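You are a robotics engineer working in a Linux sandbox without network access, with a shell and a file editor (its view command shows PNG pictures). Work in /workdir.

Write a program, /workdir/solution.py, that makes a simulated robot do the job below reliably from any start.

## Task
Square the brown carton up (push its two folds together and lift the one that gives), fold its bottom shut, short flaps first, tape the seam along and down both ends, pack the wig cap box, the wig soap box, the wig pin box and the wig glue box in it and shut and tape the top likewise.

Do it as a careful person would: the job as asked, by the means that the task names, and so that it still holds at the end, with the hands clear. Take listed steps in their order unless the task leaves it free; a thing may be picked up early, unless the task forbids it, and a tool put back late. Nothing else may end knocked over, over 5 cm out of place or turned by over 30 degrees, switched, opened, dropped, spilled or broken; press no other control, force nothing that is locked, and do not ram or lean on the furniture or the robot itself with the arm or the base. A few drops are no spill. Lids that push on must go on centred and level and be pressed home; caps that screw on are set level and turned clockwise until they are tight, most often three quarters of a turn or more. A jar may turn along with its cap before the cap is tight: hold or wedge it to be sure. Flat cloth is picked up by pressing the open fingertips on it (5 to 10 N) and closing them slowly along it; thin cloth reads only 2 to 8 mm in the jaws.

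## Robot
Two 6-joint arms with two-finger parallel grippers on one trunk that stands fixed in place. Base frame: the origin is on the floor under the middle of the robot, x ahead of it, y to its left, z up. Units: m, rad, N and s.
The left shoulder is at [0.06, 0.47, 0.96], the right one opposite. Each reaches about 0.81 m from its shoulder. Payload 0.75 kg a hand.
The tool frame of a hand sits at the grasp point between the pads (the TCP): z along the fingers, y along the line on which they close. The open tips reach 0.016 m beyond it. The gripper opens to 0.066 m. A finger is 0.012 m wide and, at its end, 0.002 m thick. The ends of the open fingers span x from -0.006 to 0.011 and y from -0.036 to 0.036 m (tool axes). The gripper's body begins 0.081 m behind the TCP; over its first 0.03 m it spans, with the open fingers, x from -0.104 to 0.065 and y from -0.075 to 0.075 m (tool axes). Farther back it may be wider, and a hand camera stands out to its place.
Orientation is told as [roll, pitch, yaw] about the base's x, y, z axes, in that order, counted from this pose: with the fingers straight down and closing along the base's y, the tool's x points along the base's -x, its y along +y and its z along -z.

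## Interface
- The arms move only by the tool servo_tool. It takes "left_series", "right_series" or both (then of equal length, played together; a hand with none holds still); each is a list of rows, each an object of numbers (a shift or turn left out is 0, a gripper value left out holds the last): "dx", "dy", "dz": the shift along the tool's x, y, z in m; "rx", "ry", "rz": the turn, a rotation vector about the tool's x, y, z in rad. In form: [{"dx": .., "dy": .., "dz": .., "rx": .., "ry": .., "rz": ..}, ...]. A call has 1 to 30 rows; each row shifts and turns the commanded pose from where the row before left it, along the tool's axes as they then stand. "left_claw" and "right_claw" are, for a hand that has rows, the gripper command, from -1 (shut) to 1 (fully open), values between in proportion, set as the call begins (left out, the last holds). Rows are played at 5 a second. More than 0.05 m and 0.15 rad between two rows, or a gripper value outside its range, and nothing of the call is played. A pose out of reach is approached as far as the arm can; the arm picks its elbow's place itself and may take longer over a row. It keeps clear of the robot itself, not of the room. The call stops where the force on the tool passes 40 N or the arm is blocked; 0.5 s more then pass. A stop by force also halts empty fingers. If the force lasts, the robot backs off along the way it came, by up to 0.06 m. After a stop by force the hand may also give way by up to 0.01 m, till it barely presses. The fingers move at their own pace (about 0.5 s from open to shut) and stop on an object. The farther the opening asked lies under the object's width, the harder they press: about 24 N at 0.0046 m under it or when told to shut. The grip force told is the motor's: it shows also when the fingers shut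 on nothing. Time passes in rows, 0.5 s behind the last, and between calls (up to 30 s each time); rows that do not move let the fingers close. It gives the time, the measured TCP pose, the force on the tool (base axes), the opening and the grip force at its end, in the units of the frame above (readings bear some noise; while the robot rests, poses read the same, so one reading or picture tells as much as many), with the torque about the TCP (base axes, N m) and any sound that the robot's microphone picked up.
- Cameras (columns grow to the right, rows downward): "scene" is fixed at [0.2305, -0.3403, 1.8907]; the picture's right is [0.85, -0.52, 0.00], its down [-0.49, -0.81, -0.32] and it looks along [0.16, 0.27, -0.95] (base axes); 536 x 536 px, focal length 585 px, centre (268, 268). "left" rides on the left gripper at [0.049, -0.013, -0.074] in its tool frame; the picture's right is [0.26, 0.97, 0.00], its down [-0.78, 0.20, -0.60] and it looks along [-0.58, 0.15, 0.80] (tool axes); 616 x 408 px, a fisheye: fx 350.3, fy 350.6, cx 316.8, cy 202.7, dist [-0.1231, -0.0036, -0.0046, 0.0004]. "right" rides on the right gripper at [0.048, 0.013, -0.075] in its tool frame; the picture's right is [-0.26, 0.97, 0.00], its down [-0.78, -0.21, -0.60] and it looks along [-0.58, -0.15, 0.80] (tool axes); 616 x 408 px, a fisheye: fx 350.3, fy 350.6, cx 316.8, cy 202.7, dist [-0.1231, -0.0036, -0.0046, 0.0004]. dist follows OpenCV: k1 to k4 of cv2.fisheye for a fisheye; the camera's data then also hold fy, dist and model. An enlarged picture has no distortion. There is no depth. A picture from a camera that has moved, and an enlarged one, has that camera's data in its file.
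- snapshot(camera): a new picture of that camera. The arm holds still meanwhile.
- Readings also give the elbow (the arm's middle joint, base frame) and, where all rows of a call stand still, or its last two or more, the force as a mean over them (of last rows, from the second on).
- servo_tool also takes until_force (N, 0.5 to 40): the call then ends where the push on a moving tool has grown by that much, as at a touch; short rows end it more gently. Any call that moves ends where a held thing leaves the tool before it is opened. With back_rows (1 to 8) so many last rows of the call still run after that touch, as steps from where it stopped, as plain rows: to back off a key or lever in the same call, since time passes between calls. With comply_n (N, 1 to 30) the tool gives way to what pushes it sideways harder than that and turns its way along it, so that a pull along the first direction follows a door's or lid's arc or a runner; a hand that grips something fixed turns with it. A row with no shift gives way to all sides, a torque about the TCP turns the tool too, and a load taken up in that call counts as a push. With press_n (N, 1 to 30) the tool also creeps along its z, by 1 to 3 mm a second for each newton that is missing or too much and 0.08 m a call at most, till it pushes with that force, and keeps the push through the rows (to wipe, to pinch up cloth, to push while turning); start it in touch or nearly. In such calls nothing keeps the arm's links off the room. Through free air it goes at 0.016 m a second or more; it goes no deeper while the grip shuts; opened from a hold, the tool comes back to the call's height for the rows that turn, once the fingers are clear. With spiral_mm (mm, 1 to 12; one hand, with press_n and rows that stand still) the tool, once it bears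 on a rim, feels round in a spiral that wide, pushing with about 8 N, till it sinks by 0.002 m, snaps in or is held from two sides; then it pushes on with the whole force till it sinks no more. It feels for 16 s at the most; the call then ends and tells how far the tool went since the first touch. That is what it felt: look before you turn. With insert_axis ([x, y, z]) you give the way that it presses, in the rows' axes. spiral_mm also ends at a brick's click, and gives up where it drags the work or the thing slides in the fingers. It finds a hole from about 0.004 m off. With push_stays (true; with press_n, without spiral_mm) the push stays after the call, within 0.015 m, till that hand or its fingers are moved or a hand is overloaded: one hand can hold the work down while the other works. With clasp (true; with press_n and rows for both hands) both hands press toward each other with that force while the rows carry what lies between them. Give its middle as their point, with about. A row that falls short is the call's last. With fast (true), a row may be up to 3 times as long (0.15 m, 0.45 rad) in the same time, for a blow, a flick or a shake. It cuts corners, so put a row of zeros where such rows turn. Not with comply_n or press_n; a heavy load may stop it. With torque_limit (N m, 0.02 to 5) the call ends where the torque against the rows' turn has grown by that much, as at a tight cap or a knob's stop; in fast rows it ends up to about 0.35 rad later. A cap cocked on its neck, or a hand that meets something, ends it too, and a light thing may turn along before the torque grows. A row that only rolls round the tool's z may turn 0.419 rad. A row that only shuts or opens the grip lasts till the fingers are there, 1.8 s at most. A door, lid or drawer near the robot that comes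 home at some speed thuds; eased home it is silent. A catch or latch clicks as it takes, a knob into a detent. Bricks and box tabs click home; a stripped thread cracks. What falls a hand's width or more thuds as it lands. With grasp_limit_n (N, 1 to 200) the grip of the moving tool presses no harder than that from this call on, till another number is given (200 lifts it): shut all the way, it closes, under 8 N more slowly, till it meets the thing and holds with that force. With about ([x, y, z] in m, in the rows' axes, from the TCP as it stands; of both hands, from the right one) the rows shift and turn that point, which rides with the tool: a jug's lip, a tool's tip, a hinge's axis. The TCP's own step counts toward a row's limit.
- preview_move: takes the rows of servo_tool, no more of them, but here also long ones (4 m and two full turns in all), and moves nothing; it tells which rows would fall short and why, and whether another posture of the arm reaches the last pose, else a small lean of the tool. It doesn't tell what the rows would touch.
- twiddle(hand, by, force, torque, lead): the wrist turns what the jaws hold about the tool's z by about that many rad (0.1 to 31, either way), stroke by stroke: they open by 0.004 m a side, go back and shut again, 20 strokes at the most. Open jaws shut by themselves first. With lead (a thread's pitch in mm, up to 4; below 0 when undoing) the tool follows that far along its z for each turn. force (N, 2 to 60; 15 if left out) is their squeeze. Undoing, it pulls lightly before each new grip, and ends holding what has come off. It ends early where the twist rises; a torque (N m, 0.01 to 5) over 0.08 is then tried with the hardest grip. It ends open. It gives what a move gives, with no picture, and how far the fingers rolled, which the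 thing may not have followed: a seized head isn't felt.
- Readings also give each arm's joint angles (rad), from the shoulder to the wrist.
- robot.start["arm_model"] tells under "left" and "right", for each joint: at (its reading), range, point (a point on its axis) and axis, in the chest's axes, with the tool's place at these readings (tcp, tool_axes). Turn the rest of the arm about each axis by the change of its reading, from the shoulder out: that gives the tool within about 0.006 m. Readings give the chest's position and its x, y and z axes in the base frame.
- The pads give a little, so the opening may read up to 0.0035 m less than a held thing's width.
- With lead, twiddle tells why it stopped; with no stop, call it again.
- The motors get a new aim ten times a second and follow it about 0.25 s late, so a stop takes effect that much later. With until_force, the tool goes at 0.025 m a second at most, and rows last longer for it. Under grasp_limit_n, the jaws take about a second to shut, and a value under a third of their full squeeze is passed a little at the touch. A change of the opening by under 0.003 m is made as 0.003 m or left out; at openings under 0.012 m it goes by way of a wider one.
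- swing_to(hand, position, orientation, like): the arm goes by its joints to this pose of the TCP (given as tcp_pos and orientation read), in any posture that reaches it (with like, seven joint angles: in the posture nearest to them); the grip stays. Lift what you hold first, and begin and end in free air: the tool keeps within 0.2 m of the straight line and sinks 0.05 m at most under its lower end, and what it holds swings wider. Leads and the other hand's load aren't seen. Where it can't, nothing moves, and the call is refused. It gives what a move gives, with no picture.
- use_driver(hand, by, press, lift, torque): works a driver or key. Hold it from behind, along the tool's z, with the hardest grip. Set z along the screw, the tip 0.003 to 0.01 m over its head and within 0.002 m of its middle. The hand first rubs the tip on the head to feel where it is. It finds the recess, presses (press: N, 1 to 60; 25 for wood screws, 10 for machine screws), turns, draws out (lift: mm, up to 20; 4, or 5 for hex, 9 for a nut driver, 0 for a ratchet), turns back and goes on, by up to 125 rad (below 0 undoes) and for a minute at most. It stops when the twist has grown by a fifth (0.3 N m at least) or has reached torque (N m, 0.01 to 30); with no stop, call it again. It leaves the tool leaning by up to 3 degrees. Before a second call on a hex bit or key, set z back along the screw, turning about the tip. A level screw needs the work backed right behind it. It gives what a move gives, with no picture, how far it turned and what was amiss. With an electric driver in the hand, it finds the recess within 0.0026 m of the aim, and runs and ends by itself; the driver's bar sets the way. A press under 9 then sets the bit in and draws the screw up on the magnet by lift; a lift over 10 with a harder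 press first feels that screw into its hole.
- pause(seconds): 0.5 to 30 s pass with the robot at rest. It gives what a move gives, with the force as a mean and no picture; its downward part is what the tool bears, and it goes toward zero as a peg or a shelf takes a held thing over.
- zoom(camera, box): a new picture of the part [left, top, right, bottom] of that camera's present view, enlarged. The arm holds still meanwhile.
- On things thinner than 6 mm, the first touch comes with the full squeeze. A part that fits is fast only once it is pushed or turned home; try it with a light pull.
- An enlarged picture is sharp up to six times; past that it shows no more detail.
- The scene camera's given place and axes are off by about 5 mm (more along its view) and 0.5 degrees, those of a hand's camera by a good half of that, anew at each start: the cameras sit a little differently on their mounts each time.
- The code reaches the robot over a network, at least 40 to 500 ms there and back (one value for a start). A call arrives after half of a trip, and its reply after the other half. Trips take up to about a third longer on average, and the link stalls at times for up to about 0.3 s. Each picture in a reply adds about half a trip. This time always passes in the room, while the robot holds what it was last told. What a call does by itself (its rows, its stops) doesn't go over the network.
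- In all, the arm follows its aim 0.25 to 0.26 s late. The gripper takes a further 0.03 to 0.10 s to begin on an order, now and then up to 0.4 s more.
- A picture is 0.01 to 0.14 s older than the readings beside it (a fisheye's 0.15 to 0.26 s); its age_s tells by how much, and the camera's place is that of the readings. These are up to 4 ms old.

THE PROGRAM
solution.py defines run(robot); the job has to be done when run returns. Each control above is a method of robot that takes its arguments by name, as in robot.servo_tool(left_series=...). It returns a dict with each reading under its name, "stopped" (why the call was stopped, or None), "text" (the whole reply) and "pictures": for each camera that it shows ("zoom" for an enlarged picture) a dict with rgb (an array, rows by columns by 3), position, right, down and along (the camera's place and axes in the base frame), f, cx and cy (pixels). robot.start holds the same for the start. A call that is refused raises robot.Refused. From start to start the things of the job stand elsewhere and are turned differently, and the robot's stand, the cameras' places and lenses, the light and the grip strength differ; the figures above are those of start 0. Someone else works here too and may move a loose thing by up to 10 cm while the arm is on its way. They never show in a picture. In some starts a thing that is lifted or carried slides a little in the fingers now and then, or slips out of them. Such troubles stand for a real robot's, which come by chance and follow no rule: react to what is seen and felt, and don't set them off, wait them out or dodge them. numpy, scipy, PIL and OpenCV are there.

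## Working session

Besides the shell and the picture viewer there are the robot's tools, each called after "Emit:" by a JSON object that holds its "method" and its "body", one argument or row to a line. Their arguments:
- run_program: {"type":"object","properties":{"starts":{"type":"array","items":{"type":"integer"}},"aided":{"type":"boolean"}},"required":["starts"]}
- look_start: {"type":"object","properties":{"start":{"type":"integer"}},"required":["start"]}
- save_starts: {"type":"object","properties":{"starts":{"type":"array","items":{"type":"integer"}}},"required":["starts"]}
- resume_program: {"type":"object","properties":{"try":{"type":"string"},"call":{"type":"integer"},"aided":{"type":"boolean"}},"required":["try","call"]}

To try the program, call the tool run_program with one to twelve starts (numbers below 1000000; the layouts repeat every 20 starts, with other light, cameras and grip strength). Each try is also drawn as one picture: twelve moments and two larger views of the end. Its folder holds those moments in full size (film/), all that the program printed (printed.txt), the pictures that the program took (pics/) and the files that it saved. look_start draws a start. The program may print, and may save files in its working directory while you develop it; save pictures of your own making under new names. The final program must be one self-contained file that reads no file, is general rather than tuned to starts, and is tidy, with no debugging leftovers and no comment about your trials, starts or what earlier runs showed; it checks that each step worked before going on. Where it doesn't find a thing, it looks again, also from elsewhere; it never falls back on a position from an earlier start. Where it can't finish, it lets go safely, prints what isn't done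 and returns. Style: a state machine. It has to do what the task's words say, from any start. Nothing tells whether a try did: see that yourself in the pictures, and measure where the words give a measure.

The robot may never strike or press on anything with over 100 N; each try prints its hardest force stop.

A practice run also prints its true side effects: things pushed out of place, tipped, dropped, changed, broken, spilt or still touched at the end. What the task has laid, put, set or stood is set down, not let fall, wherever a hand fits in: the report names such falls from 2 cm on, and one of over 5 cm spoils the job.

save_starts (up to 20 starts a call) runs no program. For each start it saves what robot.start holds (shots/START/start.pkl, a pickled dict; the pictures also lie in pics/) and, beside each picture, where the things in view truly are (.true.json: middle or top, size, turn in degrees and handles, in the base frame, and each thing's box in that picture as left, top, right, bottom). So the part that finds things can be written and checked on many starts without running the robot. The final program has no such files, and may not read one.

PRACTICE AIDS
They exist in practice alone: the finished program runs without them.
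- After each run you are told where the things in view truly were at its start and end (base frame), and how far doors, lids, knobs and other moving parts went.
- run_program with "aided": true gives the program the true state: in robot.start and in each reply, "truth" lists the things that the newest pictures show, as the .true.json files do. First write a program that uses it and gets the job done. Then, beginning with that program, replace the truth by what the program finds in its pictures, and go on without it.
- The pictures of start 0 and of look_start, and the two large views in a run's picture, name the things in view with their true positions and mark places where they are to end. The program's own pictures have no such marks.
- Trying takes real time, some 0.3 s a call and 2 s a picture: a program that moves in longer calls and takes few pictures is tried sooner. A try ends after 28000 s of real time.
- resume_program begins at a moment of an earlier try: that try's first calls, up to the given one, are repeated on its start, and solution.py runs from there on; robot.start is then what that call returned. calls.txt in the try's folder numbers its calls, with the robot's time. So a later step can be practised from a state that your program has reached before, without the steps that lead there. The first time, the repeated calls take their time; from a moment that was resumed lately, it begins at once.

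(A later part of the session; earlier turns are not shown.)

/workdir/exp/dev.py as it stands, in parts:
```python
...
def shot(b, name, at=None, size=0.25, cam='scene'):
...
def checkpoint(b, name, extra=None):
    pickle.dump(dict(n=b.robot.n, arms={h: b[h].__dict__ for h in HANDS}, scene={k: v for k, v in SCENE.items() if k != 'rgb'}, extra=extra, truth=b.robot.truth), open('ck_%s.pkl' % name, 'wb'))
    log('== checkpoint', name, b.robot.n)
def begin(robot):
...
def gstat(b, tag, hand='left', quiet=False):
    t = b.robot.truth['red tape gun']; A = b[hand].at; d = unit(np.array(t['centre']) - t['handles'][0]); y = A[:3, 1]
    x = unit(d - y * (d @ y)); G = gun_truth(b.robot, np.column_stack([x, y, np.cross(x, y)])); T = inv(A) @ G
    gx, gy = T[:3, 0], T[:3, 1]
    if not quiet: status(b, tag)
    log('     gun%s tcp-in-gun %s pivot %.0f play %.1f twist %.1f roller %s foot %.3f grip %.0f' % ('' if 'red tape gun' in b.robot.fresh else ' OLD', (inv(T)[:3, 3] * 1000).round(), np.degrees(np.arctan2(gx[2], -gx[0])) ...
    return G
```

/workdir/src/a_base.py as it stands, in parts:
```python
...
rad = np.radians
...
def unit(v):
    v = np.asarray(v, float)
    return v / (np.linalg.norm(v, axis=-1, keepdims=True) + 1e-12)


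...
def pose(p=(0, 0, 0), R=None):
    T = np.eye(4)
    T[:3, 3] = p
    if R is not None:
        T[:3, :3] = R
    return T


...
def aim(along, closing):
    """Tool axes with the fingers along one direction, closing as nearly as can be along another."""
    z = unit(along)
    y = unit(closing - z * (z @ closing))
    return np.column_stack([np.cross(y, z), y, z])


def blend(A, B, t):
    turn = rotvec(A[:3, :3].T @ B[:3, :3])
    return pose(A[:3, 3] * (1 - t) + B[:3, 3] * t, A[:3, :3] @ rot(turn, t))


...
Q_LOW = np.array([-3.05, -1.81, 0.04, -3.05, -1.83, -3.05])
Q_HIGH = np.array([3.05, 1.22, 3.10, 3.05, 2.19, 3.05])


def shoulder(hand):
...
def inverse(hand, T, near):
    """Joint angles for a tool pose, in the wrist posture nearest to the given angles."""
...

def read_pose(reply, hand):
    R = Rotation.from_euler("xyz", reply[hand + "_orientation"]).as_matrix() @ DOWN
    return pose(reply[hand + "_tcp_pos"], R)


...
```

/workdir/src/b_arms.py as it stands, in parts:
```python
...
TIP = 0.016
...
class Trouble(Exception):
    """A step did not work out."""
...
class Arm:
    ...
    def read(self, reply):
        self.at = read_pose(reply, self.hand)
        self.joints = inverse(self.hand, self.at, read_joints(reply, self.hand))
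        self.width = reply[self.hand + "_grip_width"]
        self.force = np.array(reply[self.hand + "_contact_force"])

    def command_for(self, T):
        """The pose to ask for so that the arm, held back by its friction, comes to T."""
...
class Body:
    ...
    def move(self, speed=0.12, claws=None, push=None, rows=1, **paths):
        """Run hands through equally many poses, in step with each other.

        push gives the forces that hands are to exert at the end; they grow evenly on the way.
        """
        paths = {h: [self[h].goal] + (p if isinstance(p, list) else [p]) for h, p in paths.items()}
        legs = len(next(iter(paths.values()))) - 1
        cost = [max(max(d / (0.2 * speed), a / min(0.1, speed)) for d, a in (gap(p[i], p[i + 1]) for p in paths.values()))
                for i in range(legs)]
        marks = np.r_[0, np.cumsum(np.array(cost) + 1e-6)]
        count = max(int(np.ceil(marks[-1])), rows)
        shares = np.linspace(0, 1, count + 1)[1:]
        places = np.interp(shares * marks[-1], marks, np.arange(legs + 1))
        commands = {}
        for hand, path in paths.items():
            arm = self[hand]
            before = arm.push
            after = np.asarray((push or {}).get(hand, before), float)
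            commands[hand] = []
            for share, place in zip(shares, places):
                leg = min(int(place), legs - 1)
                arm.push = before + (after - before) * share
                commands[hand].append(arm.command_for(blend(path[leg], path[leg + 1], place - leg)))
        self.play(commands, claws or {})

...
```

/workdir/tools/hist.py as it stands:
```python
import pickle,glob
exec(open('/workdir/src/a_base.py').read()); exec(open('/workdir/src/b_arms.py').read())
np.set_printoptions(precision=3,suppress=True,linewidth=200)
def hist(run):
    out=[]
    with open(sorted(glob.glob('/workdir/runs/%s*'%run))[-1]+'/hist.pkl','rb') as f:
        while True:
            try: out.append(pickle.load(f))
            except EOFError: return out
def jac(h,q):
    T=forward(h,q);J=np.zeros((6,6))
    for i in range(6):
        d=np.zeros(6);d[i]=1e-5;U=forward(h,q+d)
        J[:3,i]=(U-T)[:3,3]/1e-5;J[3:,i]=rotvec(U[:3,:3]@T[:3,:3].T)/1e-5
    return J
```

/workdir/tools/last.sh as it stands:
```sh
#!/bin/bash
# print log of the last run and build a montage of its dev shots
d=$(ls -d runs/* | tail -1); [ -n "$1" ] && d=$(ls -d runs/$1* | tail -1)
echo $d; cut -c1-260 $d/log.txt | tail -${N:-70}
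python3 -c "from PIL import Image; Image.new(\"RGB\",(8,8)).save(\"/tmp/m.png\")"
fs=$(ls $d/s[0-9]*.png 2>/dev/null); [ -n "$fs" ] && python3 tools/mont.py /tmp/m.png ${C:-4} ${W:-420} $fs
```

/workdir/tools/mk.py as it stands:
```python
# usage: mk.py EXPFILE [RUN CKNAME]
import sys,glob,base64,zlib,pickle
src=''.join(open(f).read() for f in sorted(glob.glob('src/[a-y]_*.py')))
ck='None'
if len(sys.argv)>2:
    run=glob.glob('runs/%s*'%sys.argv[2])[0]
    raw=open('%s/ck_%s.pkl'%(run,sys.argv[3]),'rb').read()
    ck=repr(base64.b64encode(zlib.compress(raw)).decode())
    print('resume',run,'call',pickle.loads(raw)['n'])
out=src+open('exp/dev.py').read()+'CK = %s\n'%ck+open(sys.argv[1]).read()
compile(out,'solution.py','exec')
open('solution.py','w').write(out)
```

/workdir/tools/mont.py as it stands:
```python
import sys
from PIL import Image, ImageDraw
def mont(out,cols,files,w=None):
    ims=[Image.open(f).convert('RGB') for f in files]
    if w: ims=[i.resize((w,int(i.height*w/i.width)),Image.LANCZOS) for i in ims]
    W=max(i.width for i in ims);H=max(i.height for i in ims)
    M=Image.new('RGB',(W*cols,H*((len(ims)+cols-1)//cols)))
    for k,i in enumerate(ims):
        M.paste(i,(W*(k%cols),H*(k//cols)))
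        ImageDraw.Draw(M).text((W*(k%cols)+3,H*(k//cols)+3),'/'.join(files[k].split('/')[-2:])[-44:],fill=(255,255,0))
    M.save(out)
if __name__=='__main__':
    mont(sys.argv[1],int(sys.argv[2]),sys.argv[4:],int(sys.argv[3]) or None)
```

Emit:
{"method": "resume_program", "body": {
  "try": "014_start0",
  "call": 19,
  "aided": true
}}

```text
start 0: the program crashed; ended at 34 s after 4 calls; force stops 1, the hardest at 40 N; side effects: pc gun is still touched; carton back is still touched; picture: runs/015_start0/film.png
truly, at the start (base frame, m): wig cap box middle [0.391, -0.276, 0.761], turned -79.0 degrees; brown carton inside top [0.455, 0.165, 0.818], turned -90.0 degrees; wig soap box middle [0.475, -0.256, 0.76], turned -78.0 degrees; wig pin box middle [0.555, -0.238, 0.758], turned -76.0 degrees; wig glue box middle [0.625, -0.222, 0.759], turned -75.0 degrees; brown carton front bottom flap middle [0.411, 0.165, 0.742], turned to 0.0 degrees (shut 90.0, open 0.0); brown carton left bottom flap middle [0.415, 0.2, 0.748], turned to 0.0 degrees (shut 90.0, open 0.0); brown carton back bottom flap middle [0.411, 0.015, 0.751], turned to 0.0 degrees (shut 90.0, open 0.0); brown carton left wall middle [0.5, 0.2, 0.748], turned to 2.0 degrees (shut 90.0, open 0.0); brown carton back wall middle [0.5, 0.015, 0.751], turned to 178.0 degrees (shut 90.0, open 0.0); brown carton right wall middle [0.5, -0.02, 0.744], turned to 2.0 degrees (shut 90.0, open 0.0); brown carton left top flap middle [0.585, 0.2, 0.748], turned to 0.0 degrees (shut 90.0, open 0.0); brown carton front top flap middle [0.589, 0.165, 0.742], turned to 0.0 degrees (shut 90.0, open 0.0); brown carton back top flap middle [0.589, 0.015, 0.751], turned to 0.0 degrees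 (shut 90.0, open 0.0); red tape gun middle [0.501, 0.411, 0.773], turned 3.0 degrees; packing tray middle [0.505, 0.411, 0.745], turned -87.0 degrees
truly, at the end (base frame, m): wig cap box middle [0.391, -0.276, 0.761], turned -79.0 degrees; brown carton inside top [0.458, 0.167, 0.822], turned -90.0 degrees; wig soap box middle [0.475, -0.256, 0.76], turned -78.0 degrees; wig pin box middle [0.555, -0.238, 0.758], turned -76.0 degrees; wig glue box middle [0.625, -0.222, 0.759], turned -75.0 degrees; brown carton right wall middle [0.503, -0.016, 0.742], turned to 2.0 degrees (shut 90.0, open 0.0); brown carton back wall middle [0.503, 0.02, 0.749], turned to 178.0 degrees (shut 90.0, open 0.0); brown carton right bottom flap middle [0.418, -0.015, 0.742], turned to 0.0 degrees (shut 90.0, open 0.0); brown carton right top flap middle [0.588, -0.015, 0.742], turned to 0.0 degrees (shut 90.0, open 0.0); brown carton back bottom flap middle [0.414, 0.019, 0.749], turned to 0.0 degrees (shut 90.0, open 0.0); brown carton back top flap middle [0.592, 0.02, 0.749], turned to 0.0 degrees (shut 90.0, open 0.0); red tape gun middle [0.497, 0.273, 0.961], turned 95.0 degrees; brown carton front bottom flap middle [0.414, 0.17, 0.746], turned to 0.0 degrees (shut 90.0, open 0.0); brown carton front top flap middle [0.592, 0.17, 0.746], turned to 0.0 degrees (shut 90.0, open 0.0); order tray middle [0.508, -0.249, 0.745], turned -77.0 degrees; brown carton left wall middle [0.503, 0.205, 0.753], turned to 2.0 degrees (shut 90.0, open 0.0)
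truly, parts that move: brown carton front bottom flap turns from 90 (shut) to 0 (open) degrees: 0 at the start, 0 to 0 on the way, 0 at the end; brown carton left bottom flap turns from 90 (shut) to 0 (open) degrees: 0 at the start, 0 to 0 on the way, 0 at the end; brown carton back bottom flap turns from 90 (shut) to 0 (open) degrees: 0 at the start, 0 to 0 on the way, 0 at the end; brown carton left wall turns from 90 (shut) to 0 (open) degrees: 2 at the start, 2 to 2 on the way, 2 at the end; brown carton back wall turns from 90 (shut) to 0 (open) degrees: 178 at the start, 178 to 178 on the way, 178 at the end; brown carton right wall turns from 90 (shut) to 0 (open) degrees: 2 at the start, 2 to 2 on the way, 2 at the end; brown carton left top flap turns from 90 (shut) to 0 (open) degrees: 0 at the start, 0 to 0 on the way, 0 at the end; brown carton front top flap turns from 90 (shut) to 0 (open) degrees: 0 at the start, 0 to 0 on the way, 0 at the end
Traceback (most recent call last):
  File "solution.py", line 389, in run
    b.move(0.05, right=Rr(-0.02, 0.752)); b.move(rows=3, right=b['right'].goal, push=dict(right=-12 * Z))
                                          ~~~~~~^^^^^^^^^^^^^^^^^^^^^^^^^^^^^^^^^^^^^^^^^^^^^^^^^^^^^^^^^
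  File "solution.py", line 263, in move
    self.play(commands, claws or {})
    ~~~~~~~~~^^^^^^^^^^^^^^^^^^^^^^^
  File "solution.py", line 238, in play
    raise Trouble("the move was stopped: %s" % self.reply["stopped"])
<run_path>.Trouble: the move was stopped: stopped in row 3 (right hand): the force on the tool passed its limit at 40 N (the readings are from after the stop); the commanded pose is now the measured one
```

```bash
cd /workdir; C=4 W=450 tools/last.sh | sed 's/ R [0-9].*w66//'
```

```text
runs/015_start0
['zoom'] 18
[21 t31] above L 492,239,1065 m 1,-1,-4 F -26,16,-18 w22 | lw=2 OLD[0.5, 0.165, 0.742] y-90.0 t0
     gun tcp-in-gun [-107.  -21.   -6.] pivot 90 play -2.4 twist -1.2 roller [497. 243. 815.] foot 0.801 grip 23
  .. call 23 servo_tool ['stopped in row 3 (right hand): the force on the tool passed its limit at 40 N (the readings are from after the stop); the commanded pose is now the measured one']
```

View /tmp/m.png

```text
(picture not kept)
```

```bash
cd /workdir; sed -i "s/right=Rr(-0.02, 0.752)); b.move(rows=3, right=b\['right'\].goal, push=dict(right=-12 \* Z))/right=Rr(-0.02, 0.757)); status(b); b.move(rows=3, right=b['right'].goal, push=dict(right=-7 * Z)); status(b)/" exp/g3.py; python3 tools/mk.py exp/g3.py 014 hang
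```

```text
resume runs/014_start0 call 19
```

Emit:
{"method": "resume_program", "body": {
  "try": "014_start0",
  "call": 19,
  "aided": true
}}

```text
start 0: the program ran to its end; ended at 62 s after 36 calls; force stops 0; side effects: pc gun is still touched; carton back is still touched; picture: runs/016_start0/film.png
truly, at the start (base frame, m): wig cap box middle [0.391, -0.276, 0.761], turned -79.0 degrees; brown carton inside top [0.455, 0.165, 0.818], turned -90.0 degrees; wig soap box middle [0.475, -0.256, 0.76], turned -78.0 degrees; wig pin box middle [0.555, -0.238, 0.758], turned -76.0 degrees; wig glue box middle [0.625, -0.222, 0.759], turned -75.0 degrees; brown carton front bottom flap middle [0.411, 0.165, 0.742], turned to 0.0 degrees (shut 90.0, open 0.0); brown carton left bottom flap middle [0.415, 0.2, 0.748], turned to 0.0 degrees (shut 90.0, open 0.0); brown carton back bottom flap middle [0.411, 0.015, 0.751], turned to 0.0 degrees (shut 90.0, open 0.0); brown carton left wall middle [0.5, 0.2, 0.748], turned to 2.0 degrees (shut 90.0, open 0.0); brown carton back wall middle [0.5, 0.015, 0.751], turned to 178.0 degrees (shut 90.0, open 0.0); brown carton right wall middle [0.5, -0.02, 0.744], turned to 2.0 degrees (shut 90.0, open 0.0); brown carton left top flap middle [0.585, 0.2, 0.748], turned to 0.0 degrees (shut 90.0, open 0.0); brown carton front top flap middle [0.589, 0.165, 0.742], turned to 0.0 degrees (shut 90.0, open 0.0); brown carton back top flap middle [0.589, 0.015, 0.751], turned to 0.0 degrees (shut 90.0, open 0.0); red tape gun middle [0.501, 0.411, 0.773], turned 3.0 degrees; packing tray middle [0.505, 0.411, 0.745], turned -87.0 degrees
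truly, at the end (base frame, m): brown carton middle [0.502, 0.17, 0.746], turned -89.0 degrees; wig cap box middle [0.391, -0.276, 0.761], turned -79.0 degrees; brown carton inside top [0.457, 0.166, 0.822], turned -89.0 degrees; wig soap box middle [0.475, -0.256, 0.76], turned -78.0 degrees; wig pin box middle [0.555, -0.238, 0.758], turned -76.0 degrees; wig glue box middle [0.625, -0.222, 0.759], turned -75.0 degrees; brown carton right wall middle [0.504, -0.016, 0.742], turned to 2.0 degrees (shut 90.0, open 0.0); brown carton back wall middle [0.503, 0.019, 0.749], turned to 178.0 degrees (shut 90.0, open 0.0); brown carton right bottom flap middle [0.419, -0.016, 0.742], turned to 0.0 degrees (shut 90.0, open 0.0); brown carton right top flap middle [0.589, -0.015, 0.742], turned to 0.0 degrees (shut 90.0, open 0.0); brown carton back bottom flap middle [0.414, 0.018, 0.749], turned to 0.0 degrees (shut 90.0, open 0.0); brown carton back top flap middle [0.592, 0.02, 0.749], turned to 0.0 degrees (shut 90.0, open 0.0); red tape gun middle [0.501, 0.147, 0.905], turned -86.0 degrees; brown carton front bottom flap middle [0.413, 0.169, 0.746], turned to 0.0 degrees (shut 90.0, open 0.0); brown carton front top flap middle [0.59, 0.171, 0.746], turned to 0.0 degrees (shut 90.0, open 0.0); order tray middle [0.508, -0.249, 0.745], turned -77.0 degrees
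truly, parts that move: brown carton front bottom flap turns from 90 (shut) to 0 (open) degrees: 0 at the start, 0 to 0 on the way, 0 at the end; brown carton left bottom flap turns from 90 (shut) to 0 (open) degrees: 0 at the start, 0 to 0 on the way, 0 at the end; brown carton back bottom flap turns from 90 (shut) to 0 (open) degrees: 0 at the start, 0 to 0 on the way, 0 at the end; brown carton left wall turns from 90 (shut) to 0 (open) degrees: 2 at the start, 2 to 2 on the way, 2 at the end; brown carton back wall turns from 90 (shut) to 0 (open) degrees: 178 at the start, 178 to 178 on the way, 178 at the end; brown carton right wall turns from 90 (shut) to 0 (open) degrees: 2 at the start, 2 to 2 on the way, 2 at the end; brown carton left top flap turns from 90 (shut) to 0 (open) degrees: 0 at the start, 0 to 0 on the way, 0 at the end; brown carton front top flap turns from 90 (shut) to 0 (open) degrees: 0 at the start, 0 to 0 on the way, 0 at the end
```

```bash
cd /workdir; C=4 W=450 tools/last.sh | sed 's/| lw.*//'
```

```text
runs/016_start0
['zoom'] 19
[21 t31] above L 492,239,1065 m 1,-1,-4 F -26,16,-18 w22 R 499,-32,810 m -1,-1,-2 F -18,-10,5 w66 
     gun tcp-in-gun [-107.  -21.   -6.] pivot 90 play -2.4 twist -1.2 roller [497. 243. 815.] foot 0.801 grip 23
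[22 t33]  L 492,238,1065 m 1,-1,-5 F -11,8,-9 w22 R 501,-30,774 m 1,2,6 F -16,-12,11 w66 
[23 t34]  L 492,238,1065 m 1,-1,-5 F -10,7,-7 w22 R 502,-29,774 m 2,3,5 F -16,-15,25 w66 
[24 t36] z 0.785 L 493,237,1027 m 2,-2,-7 F 29,-18,5 w22 R 502,-28,774 m 2,3,5 F -17,-15,25 w66 
     gun tcp-in-gun [-107.  -20.   -5.] pivot 90 play -2.4 twist -1.0 roller [497. 241. 777.] foot 0.763 grip 23
[25 t37] z 0.775 L 492,238,1018 m 2,-2,-7 F 28,-17,5 w22 R 502,-28,774 m 2,3,5 F -15,-14,24 w66 
     gun tcp-in-gun [-107.  -21.   -6.] pivot 90 play -2.6 twist 0.8 roller [497. 242. 767.] foot 0.754 grip 23
[26 t38] z 0.768 L 491,238,1017 m 0,-1,0 F 26,-15,7 w22 R 502,-28,774 m 2,3,5 F -14,-12,25 w66 
     gun tcp-in-gun [-107.  -20.   -6.] pivot 90 play -2.1 twist 2.0 roller [500. 242. 767.] foot 0.754 grip 23
[27 t38] z 0.762 L 490,239,1018 m -1,0,6 F 22,-13,10 w22 R 502,-28,774 m 2,3,5 F -14,-12,24 w66 
     gun tcp-in-gun [-107.  -20.   -5.] pivot 91 play -2.3 twist 0.0 roller [498. 241. 767.] foot 0.754 grip 24
[28 t39] z 0.756 L 491,239,1017 m 0,0,11 F 20,-11,12 w22 R 502,-28,774 m 2,3,5 F -13,-13,25 w66 
     gun tcp-in-gun [-107.  -21.   -5.] pivot 91 play -2.3 twist -0.1 roller [499. 240. 766.] foot 0.753 grip 24
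== checkpoint down 28
[29 t41] y 0.24 L 493,210,1012 m 2,2,8 F -20,15,-1 w22 R 503,-28,775 m 3,3,7 F -10,-11,26 w66 
     gun tcp-in-gun [-107.  -21.   -5.] pivot 91 play -2.0 twist 0.7 roller [500. 238. 763.] foot 0.748 grip 23
[30 t43] y 0.22 L 492,191,1010 m 1,3,7 F -22,19,-3 w22 R 503,-28,776 m 3,3,7 F -8,-10,24 w66 
     gun tcp-in-gun [-108.  -21.   -6.] pivot 91 play -0.4 twist 0.6 roller [500. 227. 762.] foot 0.748 grip 24
[31 t44] y 0.19 L 487,164,1008 m -4,6,4 F 3,-1,14 w22 R 504,-28,776 m 4,3,8 F -9,-9,26 w66 
     gun tcp-in-gun [-107.  -22.   -6.] pivot 90 play 2.2 twist -0.3 roller [500. 209. 762.] foot 0.746 grip 25
[32 t46] y 0.16 L 477,147,1006 m -14,19,2 F -3,6,10 w23 R 504,-28,776 m 4,3,8 F -7,-8,23 w66 
     gun tcp-in-gun [-108.  -21.   -6.] pivot 89 play 5.5 twist -0.8 roller [494. 206. 762.] foot 0.746 grip 24
[35 t46] rolled L 477,147,1006 m -14,19,2 F -3,6,10 w23 R 504,-28,776 m 4,3,8 F -7,-8,23 w66 | bw=178 rw=2 [0.502, 0.17, 0.742] y-90.0 t0
     gun tcp-in-gun [-108.  -21.   -6.] pivot 89 play 5.5 twist -0.8 roller [494. 206. 762.] foot 0.746 grip 24
[39 t50] lifted L 450,128,1015 m -41,40,-22 F 3,-2,-8 w22 R 504,-28,774 m 4,3,5 F 1,-1,20 w66 | bw=178 rw=2 [0.502, 0.17, 0.746] y-89.0 t2
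     gun tcp-in-gun [-107.  -22.   -6.] pivot 89 play -0.7 twist -0.4 roller [463. 160. 768.] foot 0.752 grip 24
[43 t53] again L 490,133,1031 m -1,0,18 F 16,-14,11 w22 R 504,-28,774 m 4,3,5 F 0,-1,21 w66 | bw=178 rw=2 [0.502, 0.17, 0.746] y-89.0 t2
     gun tcp-in-gun [-106.  -23.   -7.] pivot 89 play -1.5 twist 0.9 roller [509.  94. 785.] foot 0.768 grip 24
== checkpoint again 43
  .. call 44 servo_tool ['left hand out of reach, approached as far as the arm can: row 1 (row 1: joint 3 at its end (1 is at the shoulder); short by 0.014 m and 0.052 rad)']
[44 t55] beta 110 L 490,133,1030 m -1,-83,42 F 15,-12,10 w22 R 504,-28,774 m 4,3,5 F 0,-1,20 w66 | bw=178 rw=2 [0.502, 0.17, 0.746] y-89.0 t2
     gun tcp-in-gun [-106.  -23.   -7.] pivot 89 play -1.5 twist 0.9 roller [509.  94. 785.] foot 0.767 grip 24
  .. call 45 servo_tool ['left hand out of reach, approached as far as the arm can: row 1 (row 1: joint 3 at its end (1 is at the shoulder); short by 0.012 m and 0.052 rad)']
[45 t56] beta 125 L 491,134,1030 m 0,-135,79 F 0,-1,-1 w22 R 504,-28,774 m 4,3,5 F 0,-2,20 w66 | bw=178 rw=2 [0.502, 0.17, 0.746] y-89.0 t2
     gun tcp-in-gun [-105.  -23.   -6.] pivot 89 play -1.3 twist 0.9 roller [510.  95. 785.] foot 0.767 grip 24
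  .. call 46 servo_tool ['left hand out of reach, approached as far as the arm can: row 1 (row 1: joint 3 at its end (1 is at the shoulder); short by 0.024 m and 0.052 rad)']
[46 t57] beta 135 L 491,134,1030 m 0,-164,111 F -1,0,0 w22 R 504,-28,774 m 4,3,5 F 1,-1,21 w66 | bw=178 rw=2 [0.502, 0.17, 0.746] y-89.0 t2
     gun tcp-in-gun [-105.  -23.   -6.] pivot 89 play -1.3 twist 0.9 roller [510.  95. 785.] foot 0.767 grip 23
  .. call 47 servo_tool ['left hand out of reach, approached as far as the arm can: row 1 (row 1: joint 3 at its end (1 is at the shoulder); short by 0.014 m and 0.052 rad)']
[47 t58] beta 145 L 493,136,1030 m 2,-186,148 F 12,-9,7 w22 R 504,-28,774 m 4,3,5 F 0,-1,20 w66 | bw=178 rw=2 [0.502, 0.17, 0.746] y-89.0 t2
     gun tcp-in-gun [-105.  -24.   -6.] pivot 90 play -1.3 twist -6.2 roller [502.  94. 786.] foot 0.766 grip 24
  .. call 48 servo_tool ['left hand out of reach, approached as far as the arm can: row 1 (row 1: joint 3 at its end (1 is at the shoulder); short by 0.014 m and 0.052 rad)']
[48 t58] beta 155 L 494,136,1023 m 4,-202,181 F -9,6,-9 w22 R 504,-28,774 m 4,3,5 F 0,-2,20 w66 | bw=178 rw=2 [0.502, 0.17, 0.746] y-89.0 t2
     gun tcp-in-gun [-105.  -23.   -6.] pivot 89 play -1.0 twist 2.6 roller [510.  97. 778.] foot 0.760 grip 23
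[51 t58] tilted L 494,136,1023 m 4,-202,181 F -9,6,-9 w22 R 504,-28,774 m 4,3,5 F 0,-2,20 w66 | bw=178 rw=2 [0.502, 0.17, 0.746] y-89.0 t2
     gun tcp-in-gun [-106.  -23.   -6.] pivot 89 play -1.1 twist 2.6 roller [510.  97. 777.] foot 0.760 grip 23
  .. call 52 servo_tool ['left hand out of reach, approached as far as the arm can: row 2 (row 2: the arm is stretched; short by 0.012 m and 0.017 rad)']
[55 t61] pulled L 495,129,1010 m 4,-179,161 F -2,3,-10 w22 R 504,-28,774 m 4,3,5 F 1,-2,19 w66 | bw=178 rw=2 [0.502, 0.17, 0.746] y-89.0 t2
     gun tcp-in-gun [-104.  -24.   -5.] pivot 90 play -1.6 twist -4.1 roller [500.  90. 766.] foot 0.748 grip 24
```

View /tmp/m.png

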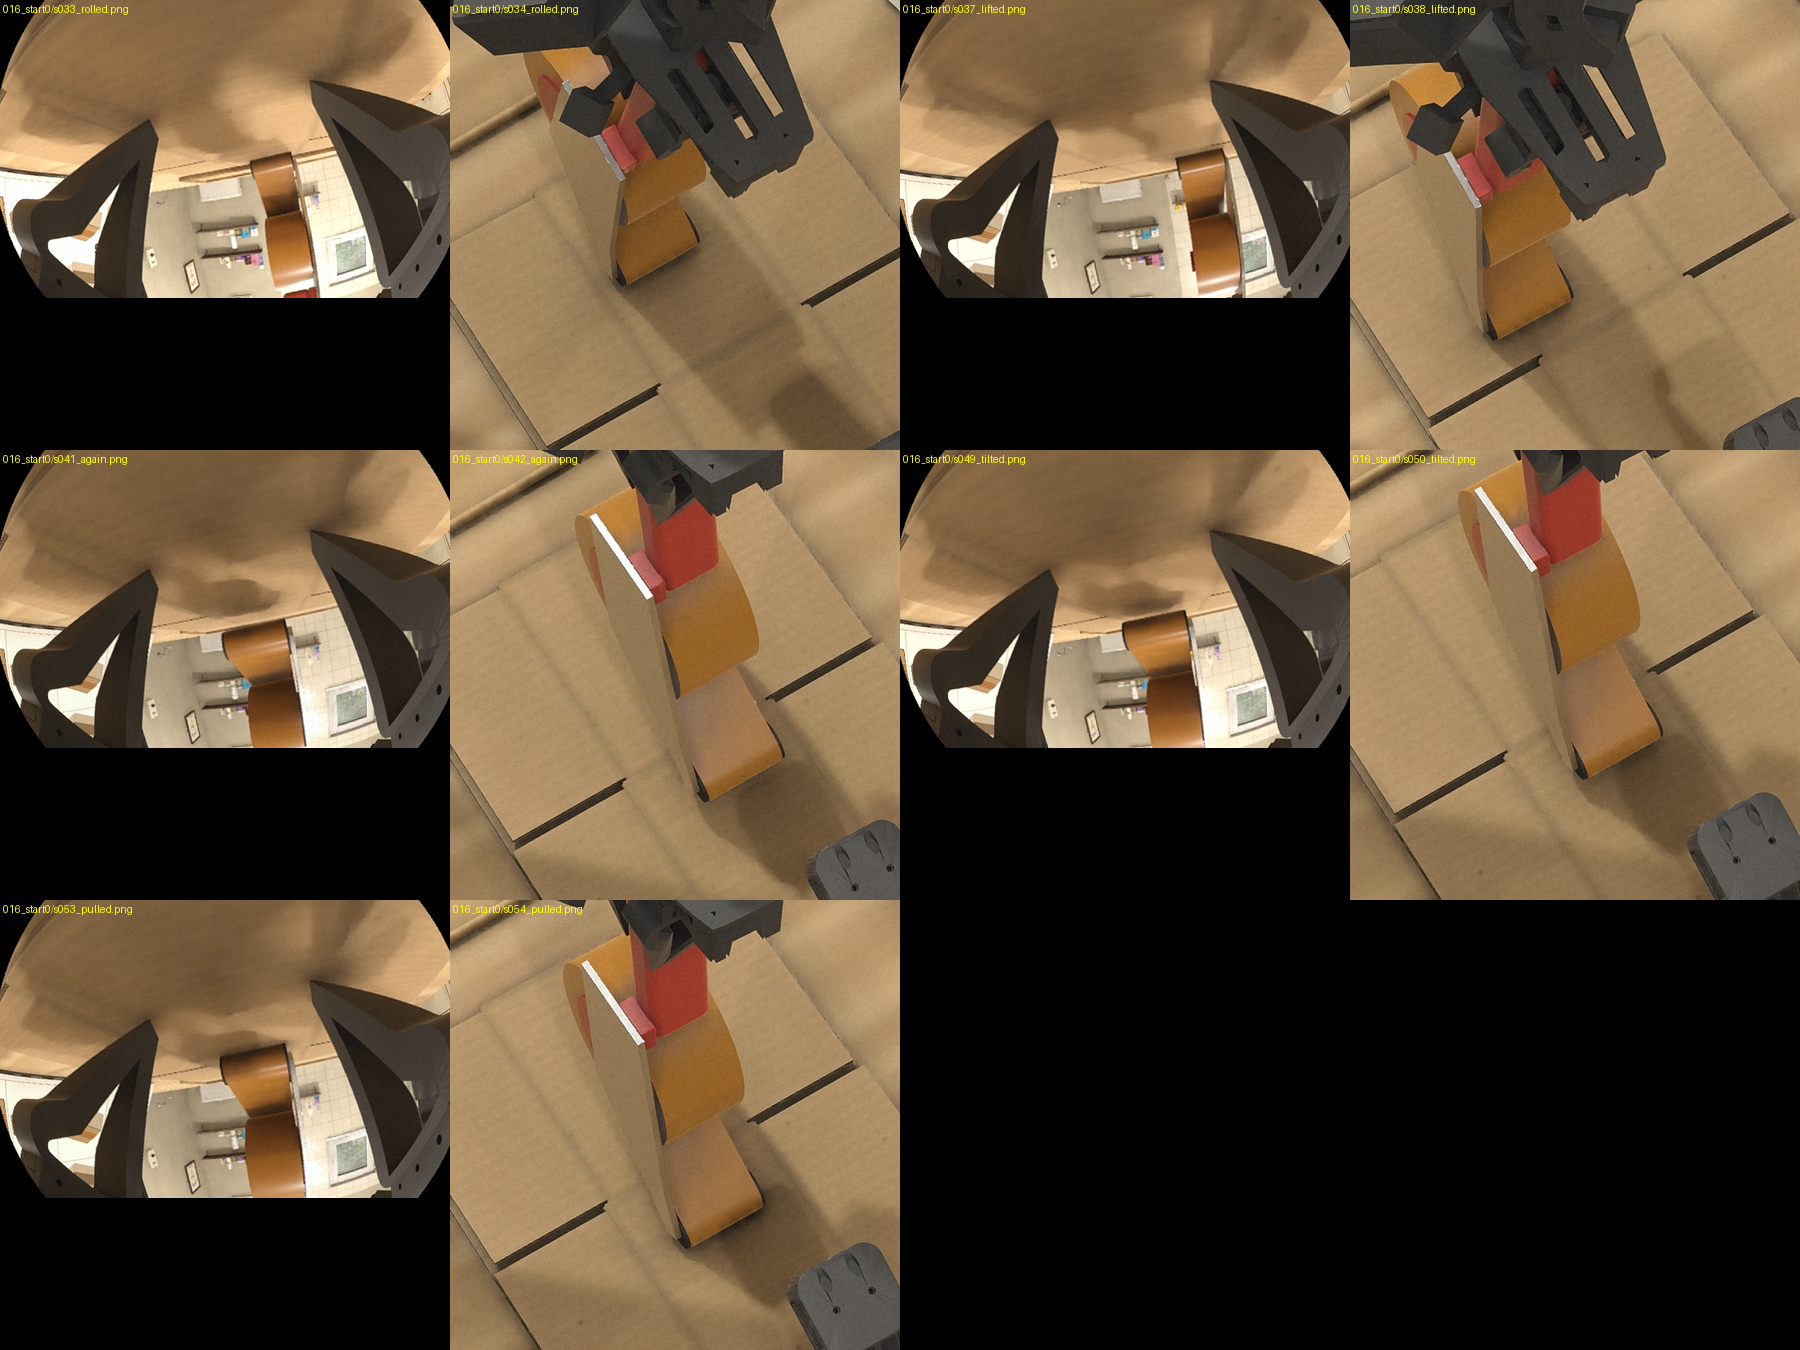

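```bash
cd /workdir; python3 -c "
from PIL import Image
im=Image.open('runs/016_start0/film.png'); print(im.size); im.crop((0,600,1280,1000)).save('/tmp/m.png')"; grep -i -c tape runs/016_start0/calls.txt; python3 - <<'E'
import sys; sys.path.insert(0,'tools')
from hist import hist
H=hist('016')
print(sorted({t['name'] for n,k,r,a in H for t in r.get('truth',[])}))
print(H[8][2]['text'])
E
```

```text
(1280, 1000)
0
['brown carton', 'brown carton back bottom flap', 'brown carton back top flap', 'brown carton back wall', 'brown carton front bottom flap', 'brown carton front top flap', 'brown carton inside', 'brown carton left wall', 'brown carton right bottom flap', 'brown carton right top flap', 'brown carton right wall', 'order tray', 'red tape gun', 'wig cap box', 'wig glue box', 'wig pin box', 'wig soap box']
time: 39.3
left_tcp_pos: [0.4907, 0.2391, 1.0166]
left_orientation: [0.164, -0.018, -0.002]
left_contact_force: [20.5, -11.2, 12.3]
left_wrist_torque: [0.18, 0.56, 0.04]
left_grip_width: 0.0217
left_grip_force: 23.7
left_joint angles: [0.553, 0.529, 0.0, 0.96, -0.15, 1.723, 0.532]
left_elbow: [0.2329, 0.364, 1.1888]
right_tcp_pos: [0.5024, -0.0283, 0.7737]
right_orientation: [0.019, -0.8, 1.541]
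right_contact_force: [-12.8, -13.3, 24.9]
right_wrist_torque: [-0.22, 0.42, 0.12]
right_grip_width: 0.066
right_grip_force: 0.1
right_joint angles: [0.593, 0.981, 0.0, 1.169, 1.021, 0.768, -1.646]
right_elbow: [0.294, -0.3121, 1.077]
left joints allow a turn about the tool's z of: [3.491, -2.443]
chest position: [-0.0004, -0.0, 0.9599]
chest axes: [[1.0, 0.0, 0.0006], [0.0, 1.0, 0.0002], [-0.0006, -0.0002, 1.0]]
```

View /tmp/m.png

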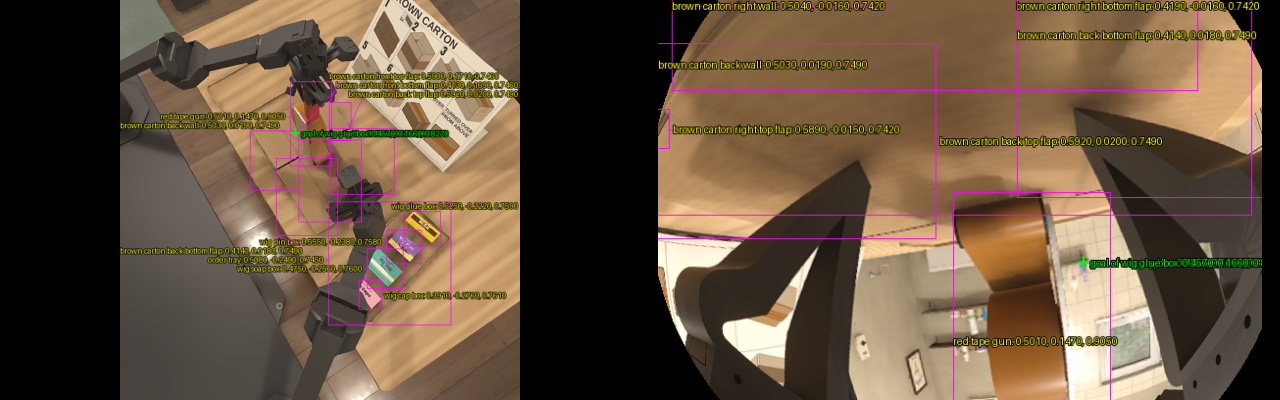

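```bash
cd /workdir; python3 - <<'E'
s=open('src/a_base.py').read()
s=s.replace('''def read_pose(reply, hand):''','''def room(q):
    """How far a posture keeps from the ends of the joints and from a stretched elbow."""
    return min((q - Q_LOW).min(), (Q_HIGH - q).min(), q[2] - STRETCHED)


def read_pose(reply, hand):''')
s=s.replace('''Q_HIGH = np.array([3.05, 1.22, 3.10, 3.05, 2.19, 3.05])
''','''Q_HIGH = np.array([3.05, 1.22, 3.10, 3.05, 2.19, 3.05])
STRETCHED = 0.5
''')
open('src/a_base.py','w').write(s)
s=open('src/b_arms.py').read()
s=s.replace('''        commands = {}
        for hand, path in paths.items():
            arm = self[hand]
            before = arm.push
            after = np.asarray((push or {}).get(hand, before), float)
            commands[hand] = []
            for share, place in zip(shares, places):
                leg = min(int(place), legs - 1)
                arm.push = before + (after - before) * share
                commands[hand].append(arm.command_for(blend(path[leg], path[leg + 1], place - leg)))
''','''        steps = np.minimum(places.astype(int), legs - 1)
        tracks = {h: [blend(p[i], p[i + 1], at - i) for i, at in zip(steps, places)] for h, p in paths.items()}
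        for hand, track in tracks.items():
            q = self[hand].q
            for T in track:
                q, before = inverse(hand, T, q), q
                if room(q) < 0 or np.abs(q - before).max() > 0.45:
                    raise Trouble("the %s arm can't go through %s %s" % (hand, T[:3, 3].round(2), q.round(2)))
        commands = {}
        for hand, track in tracks.items():
            arm = self[hand]
            before = arm.push
            after = np.asarray((push or {}).get(hand, before), float)
            commands[hand] = []
            for share, T in zip(shares, track):
                arm.push = before + (after - before) * share
                commands[hand].append(arm.command_for(T))
''')
open('src/b_arms.py','w').write(s)
E
cat >> exp/dev.py <<'E'
HOLD = pose([-0.106, -0.0175, -0.006], np.column_stack([-Z, Y, X]))
ROLLER = np.array([0.1415, -0.0505, 0.003])
def gun_at(p, beta, t, n=Z):
    c, s = np.cos(rad(beta)), np.sin(rad(beta)); x, y = -(c * t + s * n), c * n - s * t
    R = np.column_stack([x, y, np.cross(x, y)])
    return pose(p - R @ ROLLER, R) @ HOLD
def tip_pose(tip, R, offset=(0, 0, TIP)):
    return pose(np.asarray(tip) - R @ offset, R)
LIKE = np.array([0, 0, 1.5, 0, 1.5, 0])
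E
cat > exp/g3.py <<'E'
def run(robot):
    b, _ = begin(robot); robot = b.robot
    t = unit([0.77, -0.64, 0]); o = np.array([0.41, 0.255, 0])
    Rr = lambda y, z, e=60: tip_pose([0.47, y, z], aim([0, np.cos(rad(e)), -np.sin(rad(e))], -X))
    P = lambda s, z, beta: gun_at(o + s * t + z * Z, beta, t)
    def look(tag, s):
        shot(b, tag, o + s * t + 0.78 * Z, 0.11); robot.snapshot(camera='scene'); gstat(b, tag)
    b.move(left=P(0, 0.82, 80), right=Rr(0.01, 0.80)); robot.snapshot(camera='scene')
    b.move(0.05, right=Rr(0.01, 0.757)); b.move(rows=3, right=b['right'].goal, push=dict(right=-7 * Z))
    for z in (0.78, 0.765):
        b.move(0.04, left=P(0, z, 80)); gstat(b, 'z %g' % z)
    checkpoint(b, 'down')
    for s in (0.01, 0.03, 0.06, 0.09):
        b.move(0.03, left=P(s, 0.764, 80 + s * 150)); gstat(b, 's %g' % s)
    look('rolled', 0.05)
    b.move(0.03, left=P(0.11, 0.80, 100)); look('lifted', 0.06)
    b.move(0.03, left=P(0.13, 0.768, 105)); look('again', 0.08)
    checkpoint(b, 'again')
    for beta in (120, 135, 145, 155):
        b.move(0.08, left=[P(0.13, 0.77, x) for x in (beta - 10, beta - 5, beta)]); gstat(b, 'beta %d' % beta)
    look('tilted', 0.08)
    b.move(0.03, left=P(0.16, 0.78, 155)); look('pulled', 0.1)
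    b.move(0.05, left=P(0.16, 0.90, 130)); look('away', 0.1)
E
python3 tools/mk.py exp/g3.py 014 hang
```

```text
resume runs/014_start0 call 19
```

Emit:
{"method": "resume_program", "body": {
  "try": "014_start0",
  "call": 19,
  "aided": true
}}

```text
start 0: the program crashed; ended at 48 s after 19 calls; force stops 0; side effects: pc gun is still touched; carton back bottom is still touched; picture: runs/017_start0/film.png
truly, at the start (base frame, m): wig cap box middle [0.391, -0.276, 0.761], turned -79.0 degrees; brown carton inside top [0.455, 0.165, 0.818], turned -90.0 degrees; wig soap box middle [0.475, -0.256, 0.76], turned -78.0 degrees; wig pin box middle [0.555, -0.238, 0.758], turned -76.0 degrees; wig glue box middle [0.625, -0.222, 0.759], turned -75.0 degrees; brown carton front bottom flap middle [0.411, 0.165, 0.742], turned to 0.0 degrees (shut 90.0, open 0.0); brown carton left bottom flap middle [0.415, 0.2, 0.748], turned to 0.0 degrees (shut 90.0, open 0.0); brown carton back bottom flap middle [0.411, 0.015, 0.751], turned to 0.0 degrees (shut 90.0, open 0.0); brown carton left wall middle [0.5, 0.2, 0.748], turned to 2.0 degrees (shut 90.0, open 0.0); brown carton back wall middle [0.5, 0.015, 0.751], turned to 178.0 degrees (shut 90.0, open 0.0); brown carton right wall middle [0.5, -0.02, 0.744], turned to 2.0 degrees (shut 90.0, open 0.0); brown carton left top flap middle [0.585, 0.2, 0.748], turned to 0.0 degrees (shut 90.0, open 0.0); brown carton front top flap middle [0.589, 0.165, 0.742], turned to 0.0 degrees (shut 90.0, open 0.0); brown carton back top flap middle [0.589, 0.015, 0.751], turned to 0.0 degrees (shut 90.0, open 0.0); red tape gun middle [0.501, 0.411, 0.773], turned 3.0 degrees; packing tray middle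 [0.505, 0.411, 0.745], turned -87.0 degrees
truly, at the end (base frame, m): brown carton middle [0.503, 0.169, 0.746], turned -90.0 degrees; wig cap box middle [0.391, -0.276, 0.761], turned -79.0 degrees; brown carton inside top [0.459, 0.166, 0.822], turned -90.0 degrees; wig soap box middle [0.475, -0.256, 0.76], turned -78.0 degrees; wig pin box middle [0.555, -0.238, 0.758], turned -76.0 degrees; wig glue box middle [0.625, -0.222, 0.759], turned -75.0 degrees; brown carton back wall middle [0.503, 0.019, 0.749], turned to 178.0 degrees (shut 90.0, open 0.0); brown carton back bottom flap middle [0.414, 0.019, 0.749], turned to 0.4 degrees (shut 90.0, open 0.0); brown carton back top flap middle [0.592, 0.019, 0.749], turned to 0.0 degrees (shut 90.0, open 0.0); red tape gun middle [0.421, 0.245, 0.865], turned -38.0 degrees; brown carton front bottom flap middle [0.414, 0.169, 0.746], turned to -0.1 degrees (shut 90.0, open 0.0); brown carton left wall middle [0.503, 0.204, 0.753], turned to 2.0 degrees (shut 90.0, open 0.0); brown carton left bottom flap middle [0.418, 0.204, 0.753], turned to 0.4 degrees (shut 90.0, open 0.0); brown carton front top flap middle [0.592, 0.169, 0.746], turned to -0.0 degrees (shut 90.0, open 0.0); brown carton left top flap middle [0.588, 0.204, 0.753], turned to 0.0 degrees (shut 90.0, open 0.0); order tray middle [0.508, -0.249, 0.745], turned -77.0 degrees
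truly, parts that move: brown carton front bottom flap turns from 90 (shut) to 0 (open) degrees: 0 at the start, -0.1 to 0 on the way, -0.1 at the end; brown carton left bottom flap turns from 90 (shut) to 0 (open) degrees: 0 at the start, 0 to 0.5 on the way, 0.4 at the end; brown carton back bottom flap turns from 90 (shut) to 0 (open) degrees: 0 at the start, 0 to 0.5 on the way, 0.4 at the end; brown carton left wall turns from 90 (shut) to 0 (open) degrees: 2 at the start, 2 to 2 on the way, 2 at the end; brown carton back wall turns from 90 (shut) to 0 (open) degrees: 178 at the start, 178 to 178 on the way, 178 at the end; brown carton right wall turns from 90 (shut) to 0 (open) degrees: 2 at the start, 2 to 2 on the way, 2 at the end; brown carton left top flap turns from 90 (shut) to 0 (open) degrees: 0 at the start, 0 to 0 on the way, 0 at the end; brown carton front top flap turns from 90 (shut) to 0 (open) degrees: 0 at the start, 0 to 0 on the way, -0 at the end
Traceback (most recent call last):
  File "solution.py", line 414, in run
    b.move(0.08, left=[P(0.13, 0.77, x) for x in (beta - 10, beta - 5, beta)]); gstat(b, 'beta %d' % beta)
    ~~~~~~^^^^^^^^^^^^^^^^^^^^^^^^^^^^^^^^^^^^^^^^^^^^^^^^^^^^^^^^^^^^^^^^^^^^
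  File "solution.py", line 266, in move
    raise Trouble("the %s arm can't go through %s %s" % (hand, T[:3, 3].round(2), q.round(2)))
<run_path>.Trouble: the left arm can't go through [0.35 0.29 0.92] [-0.45 -0.26  2.57 -1.24  0.18 -0.16]
```

```bash
cd /workdir; C=3 W=500 tools/last.sh | sed 's/ R [0-9].*//'
```

```text
runs/017_start0
[24 t36] z 0.78 L 413,239,1025 m 1,-2,-5 F 20,-14,2 w22
     gun tcp-in-gun [-104.  -20.   -8.] pivot 91 play 0.3 twist 1.4 roller [405. 254. 778.] foot 0.762 grip 23
[25 t37] z 0.765 L 412,240,1014 m 0,-2,0 F 18,-12,6 w22
     gun tcp-in-gun [-105.  -21.   -7.] pivot 91 play 0.3 twist 0.4 roller [406. 253. 766.] foot 0.751 grip 23
== checkpoint down 25
[26 t38] s 0.01 L 415,238,1014 m 0,-1,0 F 17,-12,4 w22
     gun tcp-in-gun [-105.  -21.   -8.] pivot 91 play 0.3 twist 0.6 roller [412. 249. 765.] foot 0.751 grip 24
[27 t39] s 0.03 L 421,235,1015 m 1,0,1 F 15,-12,6 w22
     gun tcp-in-gun [-106.  -20.   -7.] pivot 91 play 0.5 twist -0.1 roller [428. 237. 766.] foot 0.753 grip 23
[28 t40] s 0.06 L 430,228,1014 m 1,0,2 F 17,-12,6 w22
     gun tcp-in-gun [-105.  -20.   -8.] pivot 91 play 0.2 twist 0.1 roller [453. 217. 767.] foot 0.754 grip 23
[29 t41] s 0.09 L 437,221,1011 m 1,0,2 F 15,-11,6 w22
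     gun tcp-in-gun [-105.  -20.   -8.] pivot 91 play 0.5 twist 3.0 roller [477. 201. 766.] foot 0.748 grip 23
[31 t41] rolled L 437,221,1011 m 1,0,2 F 15,-11,6 w22
     gun tcp-in-gun [-105.  -20.   -8.] pivot 91 play 0.5 twist 3.0 roller [477. 201. 766.] foot 0.748 grip 23
[34 t44] lifted L 430,225,1031 m -1,-1,-7 F 18,-13,1 w22
     gun tcp-in-gun [-105.  -19.   -8.] pivot 91 play 0.6 twist 1.0 roller [486. 188. 791.] foot 0.762 grip 23
[37 t46] again L 430,225,998 m 0,-1,0 F 15,-10,2 w22
     gun tcp-in-gun [-106.  -20.   -9.] pivot 92 play 0.1 twist -2.4 roller [504. 168. 767.] foot 0.727 grip 24
== checkpoint again 37
[38 t48] beta 120 L 387,260,967 m 0,-3,-1 F 13,-8,-2 w22
     gun tcp-in-gun [-107.  -18.  -10.] pivot 89 play 0.4 twist 4.0 roller [514. 180. 766.] foot 0.701 grip 23
```

View /tmp/m.png

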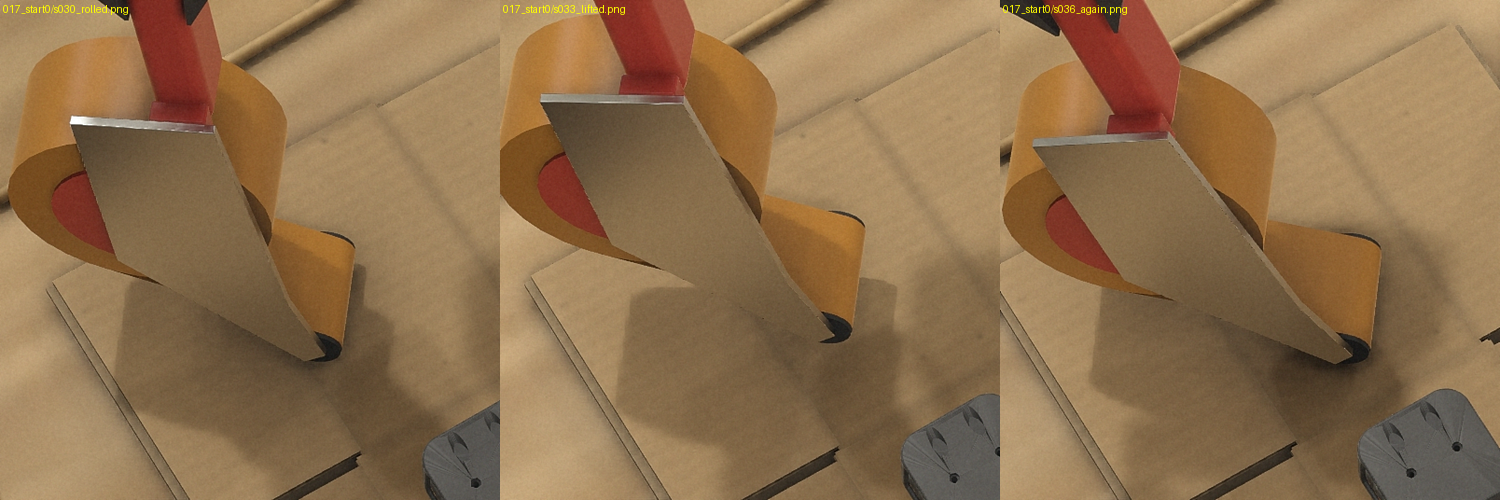

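```bash
cd /workdir; cat runs/016_start0/calls.txt | cut -c1-100 | tail -8; cat > solution.py <<'E'
from PIL import Image
def run(robot):
    robot.servo_tool(left_series=[dict(dz=-0.005, dy=0.01)] * 12, right_series=[dict(dz=-0.01)] * 12)
    Image.fromarray(robot.zoom(camera='scene', box=[150, 90, 370, 310])['pictures']['zoom']['rgb']).save('s001_a.png')
    robot.servo_tool(left_series=[dict(dz=-0.002, dy=0.01, dx=0.006)] * 16)
    Image.fromarray(robot.zoom(camera='scene', box=[150, 90, 370, 310])['pictures']['zoom']['rgb']).save('s002_b.png')
    open('log.txt', 'w').write('')
E
```

```text
48 58.5 s servo_tool
49 58.6 s snapshot
50 59.0 s zoom
51 59.4 s snapshot
52 60.6 s servo_tool
53 60.7 s snapshot
54 61.1 s zoom
55 61.5 s snapshot
```

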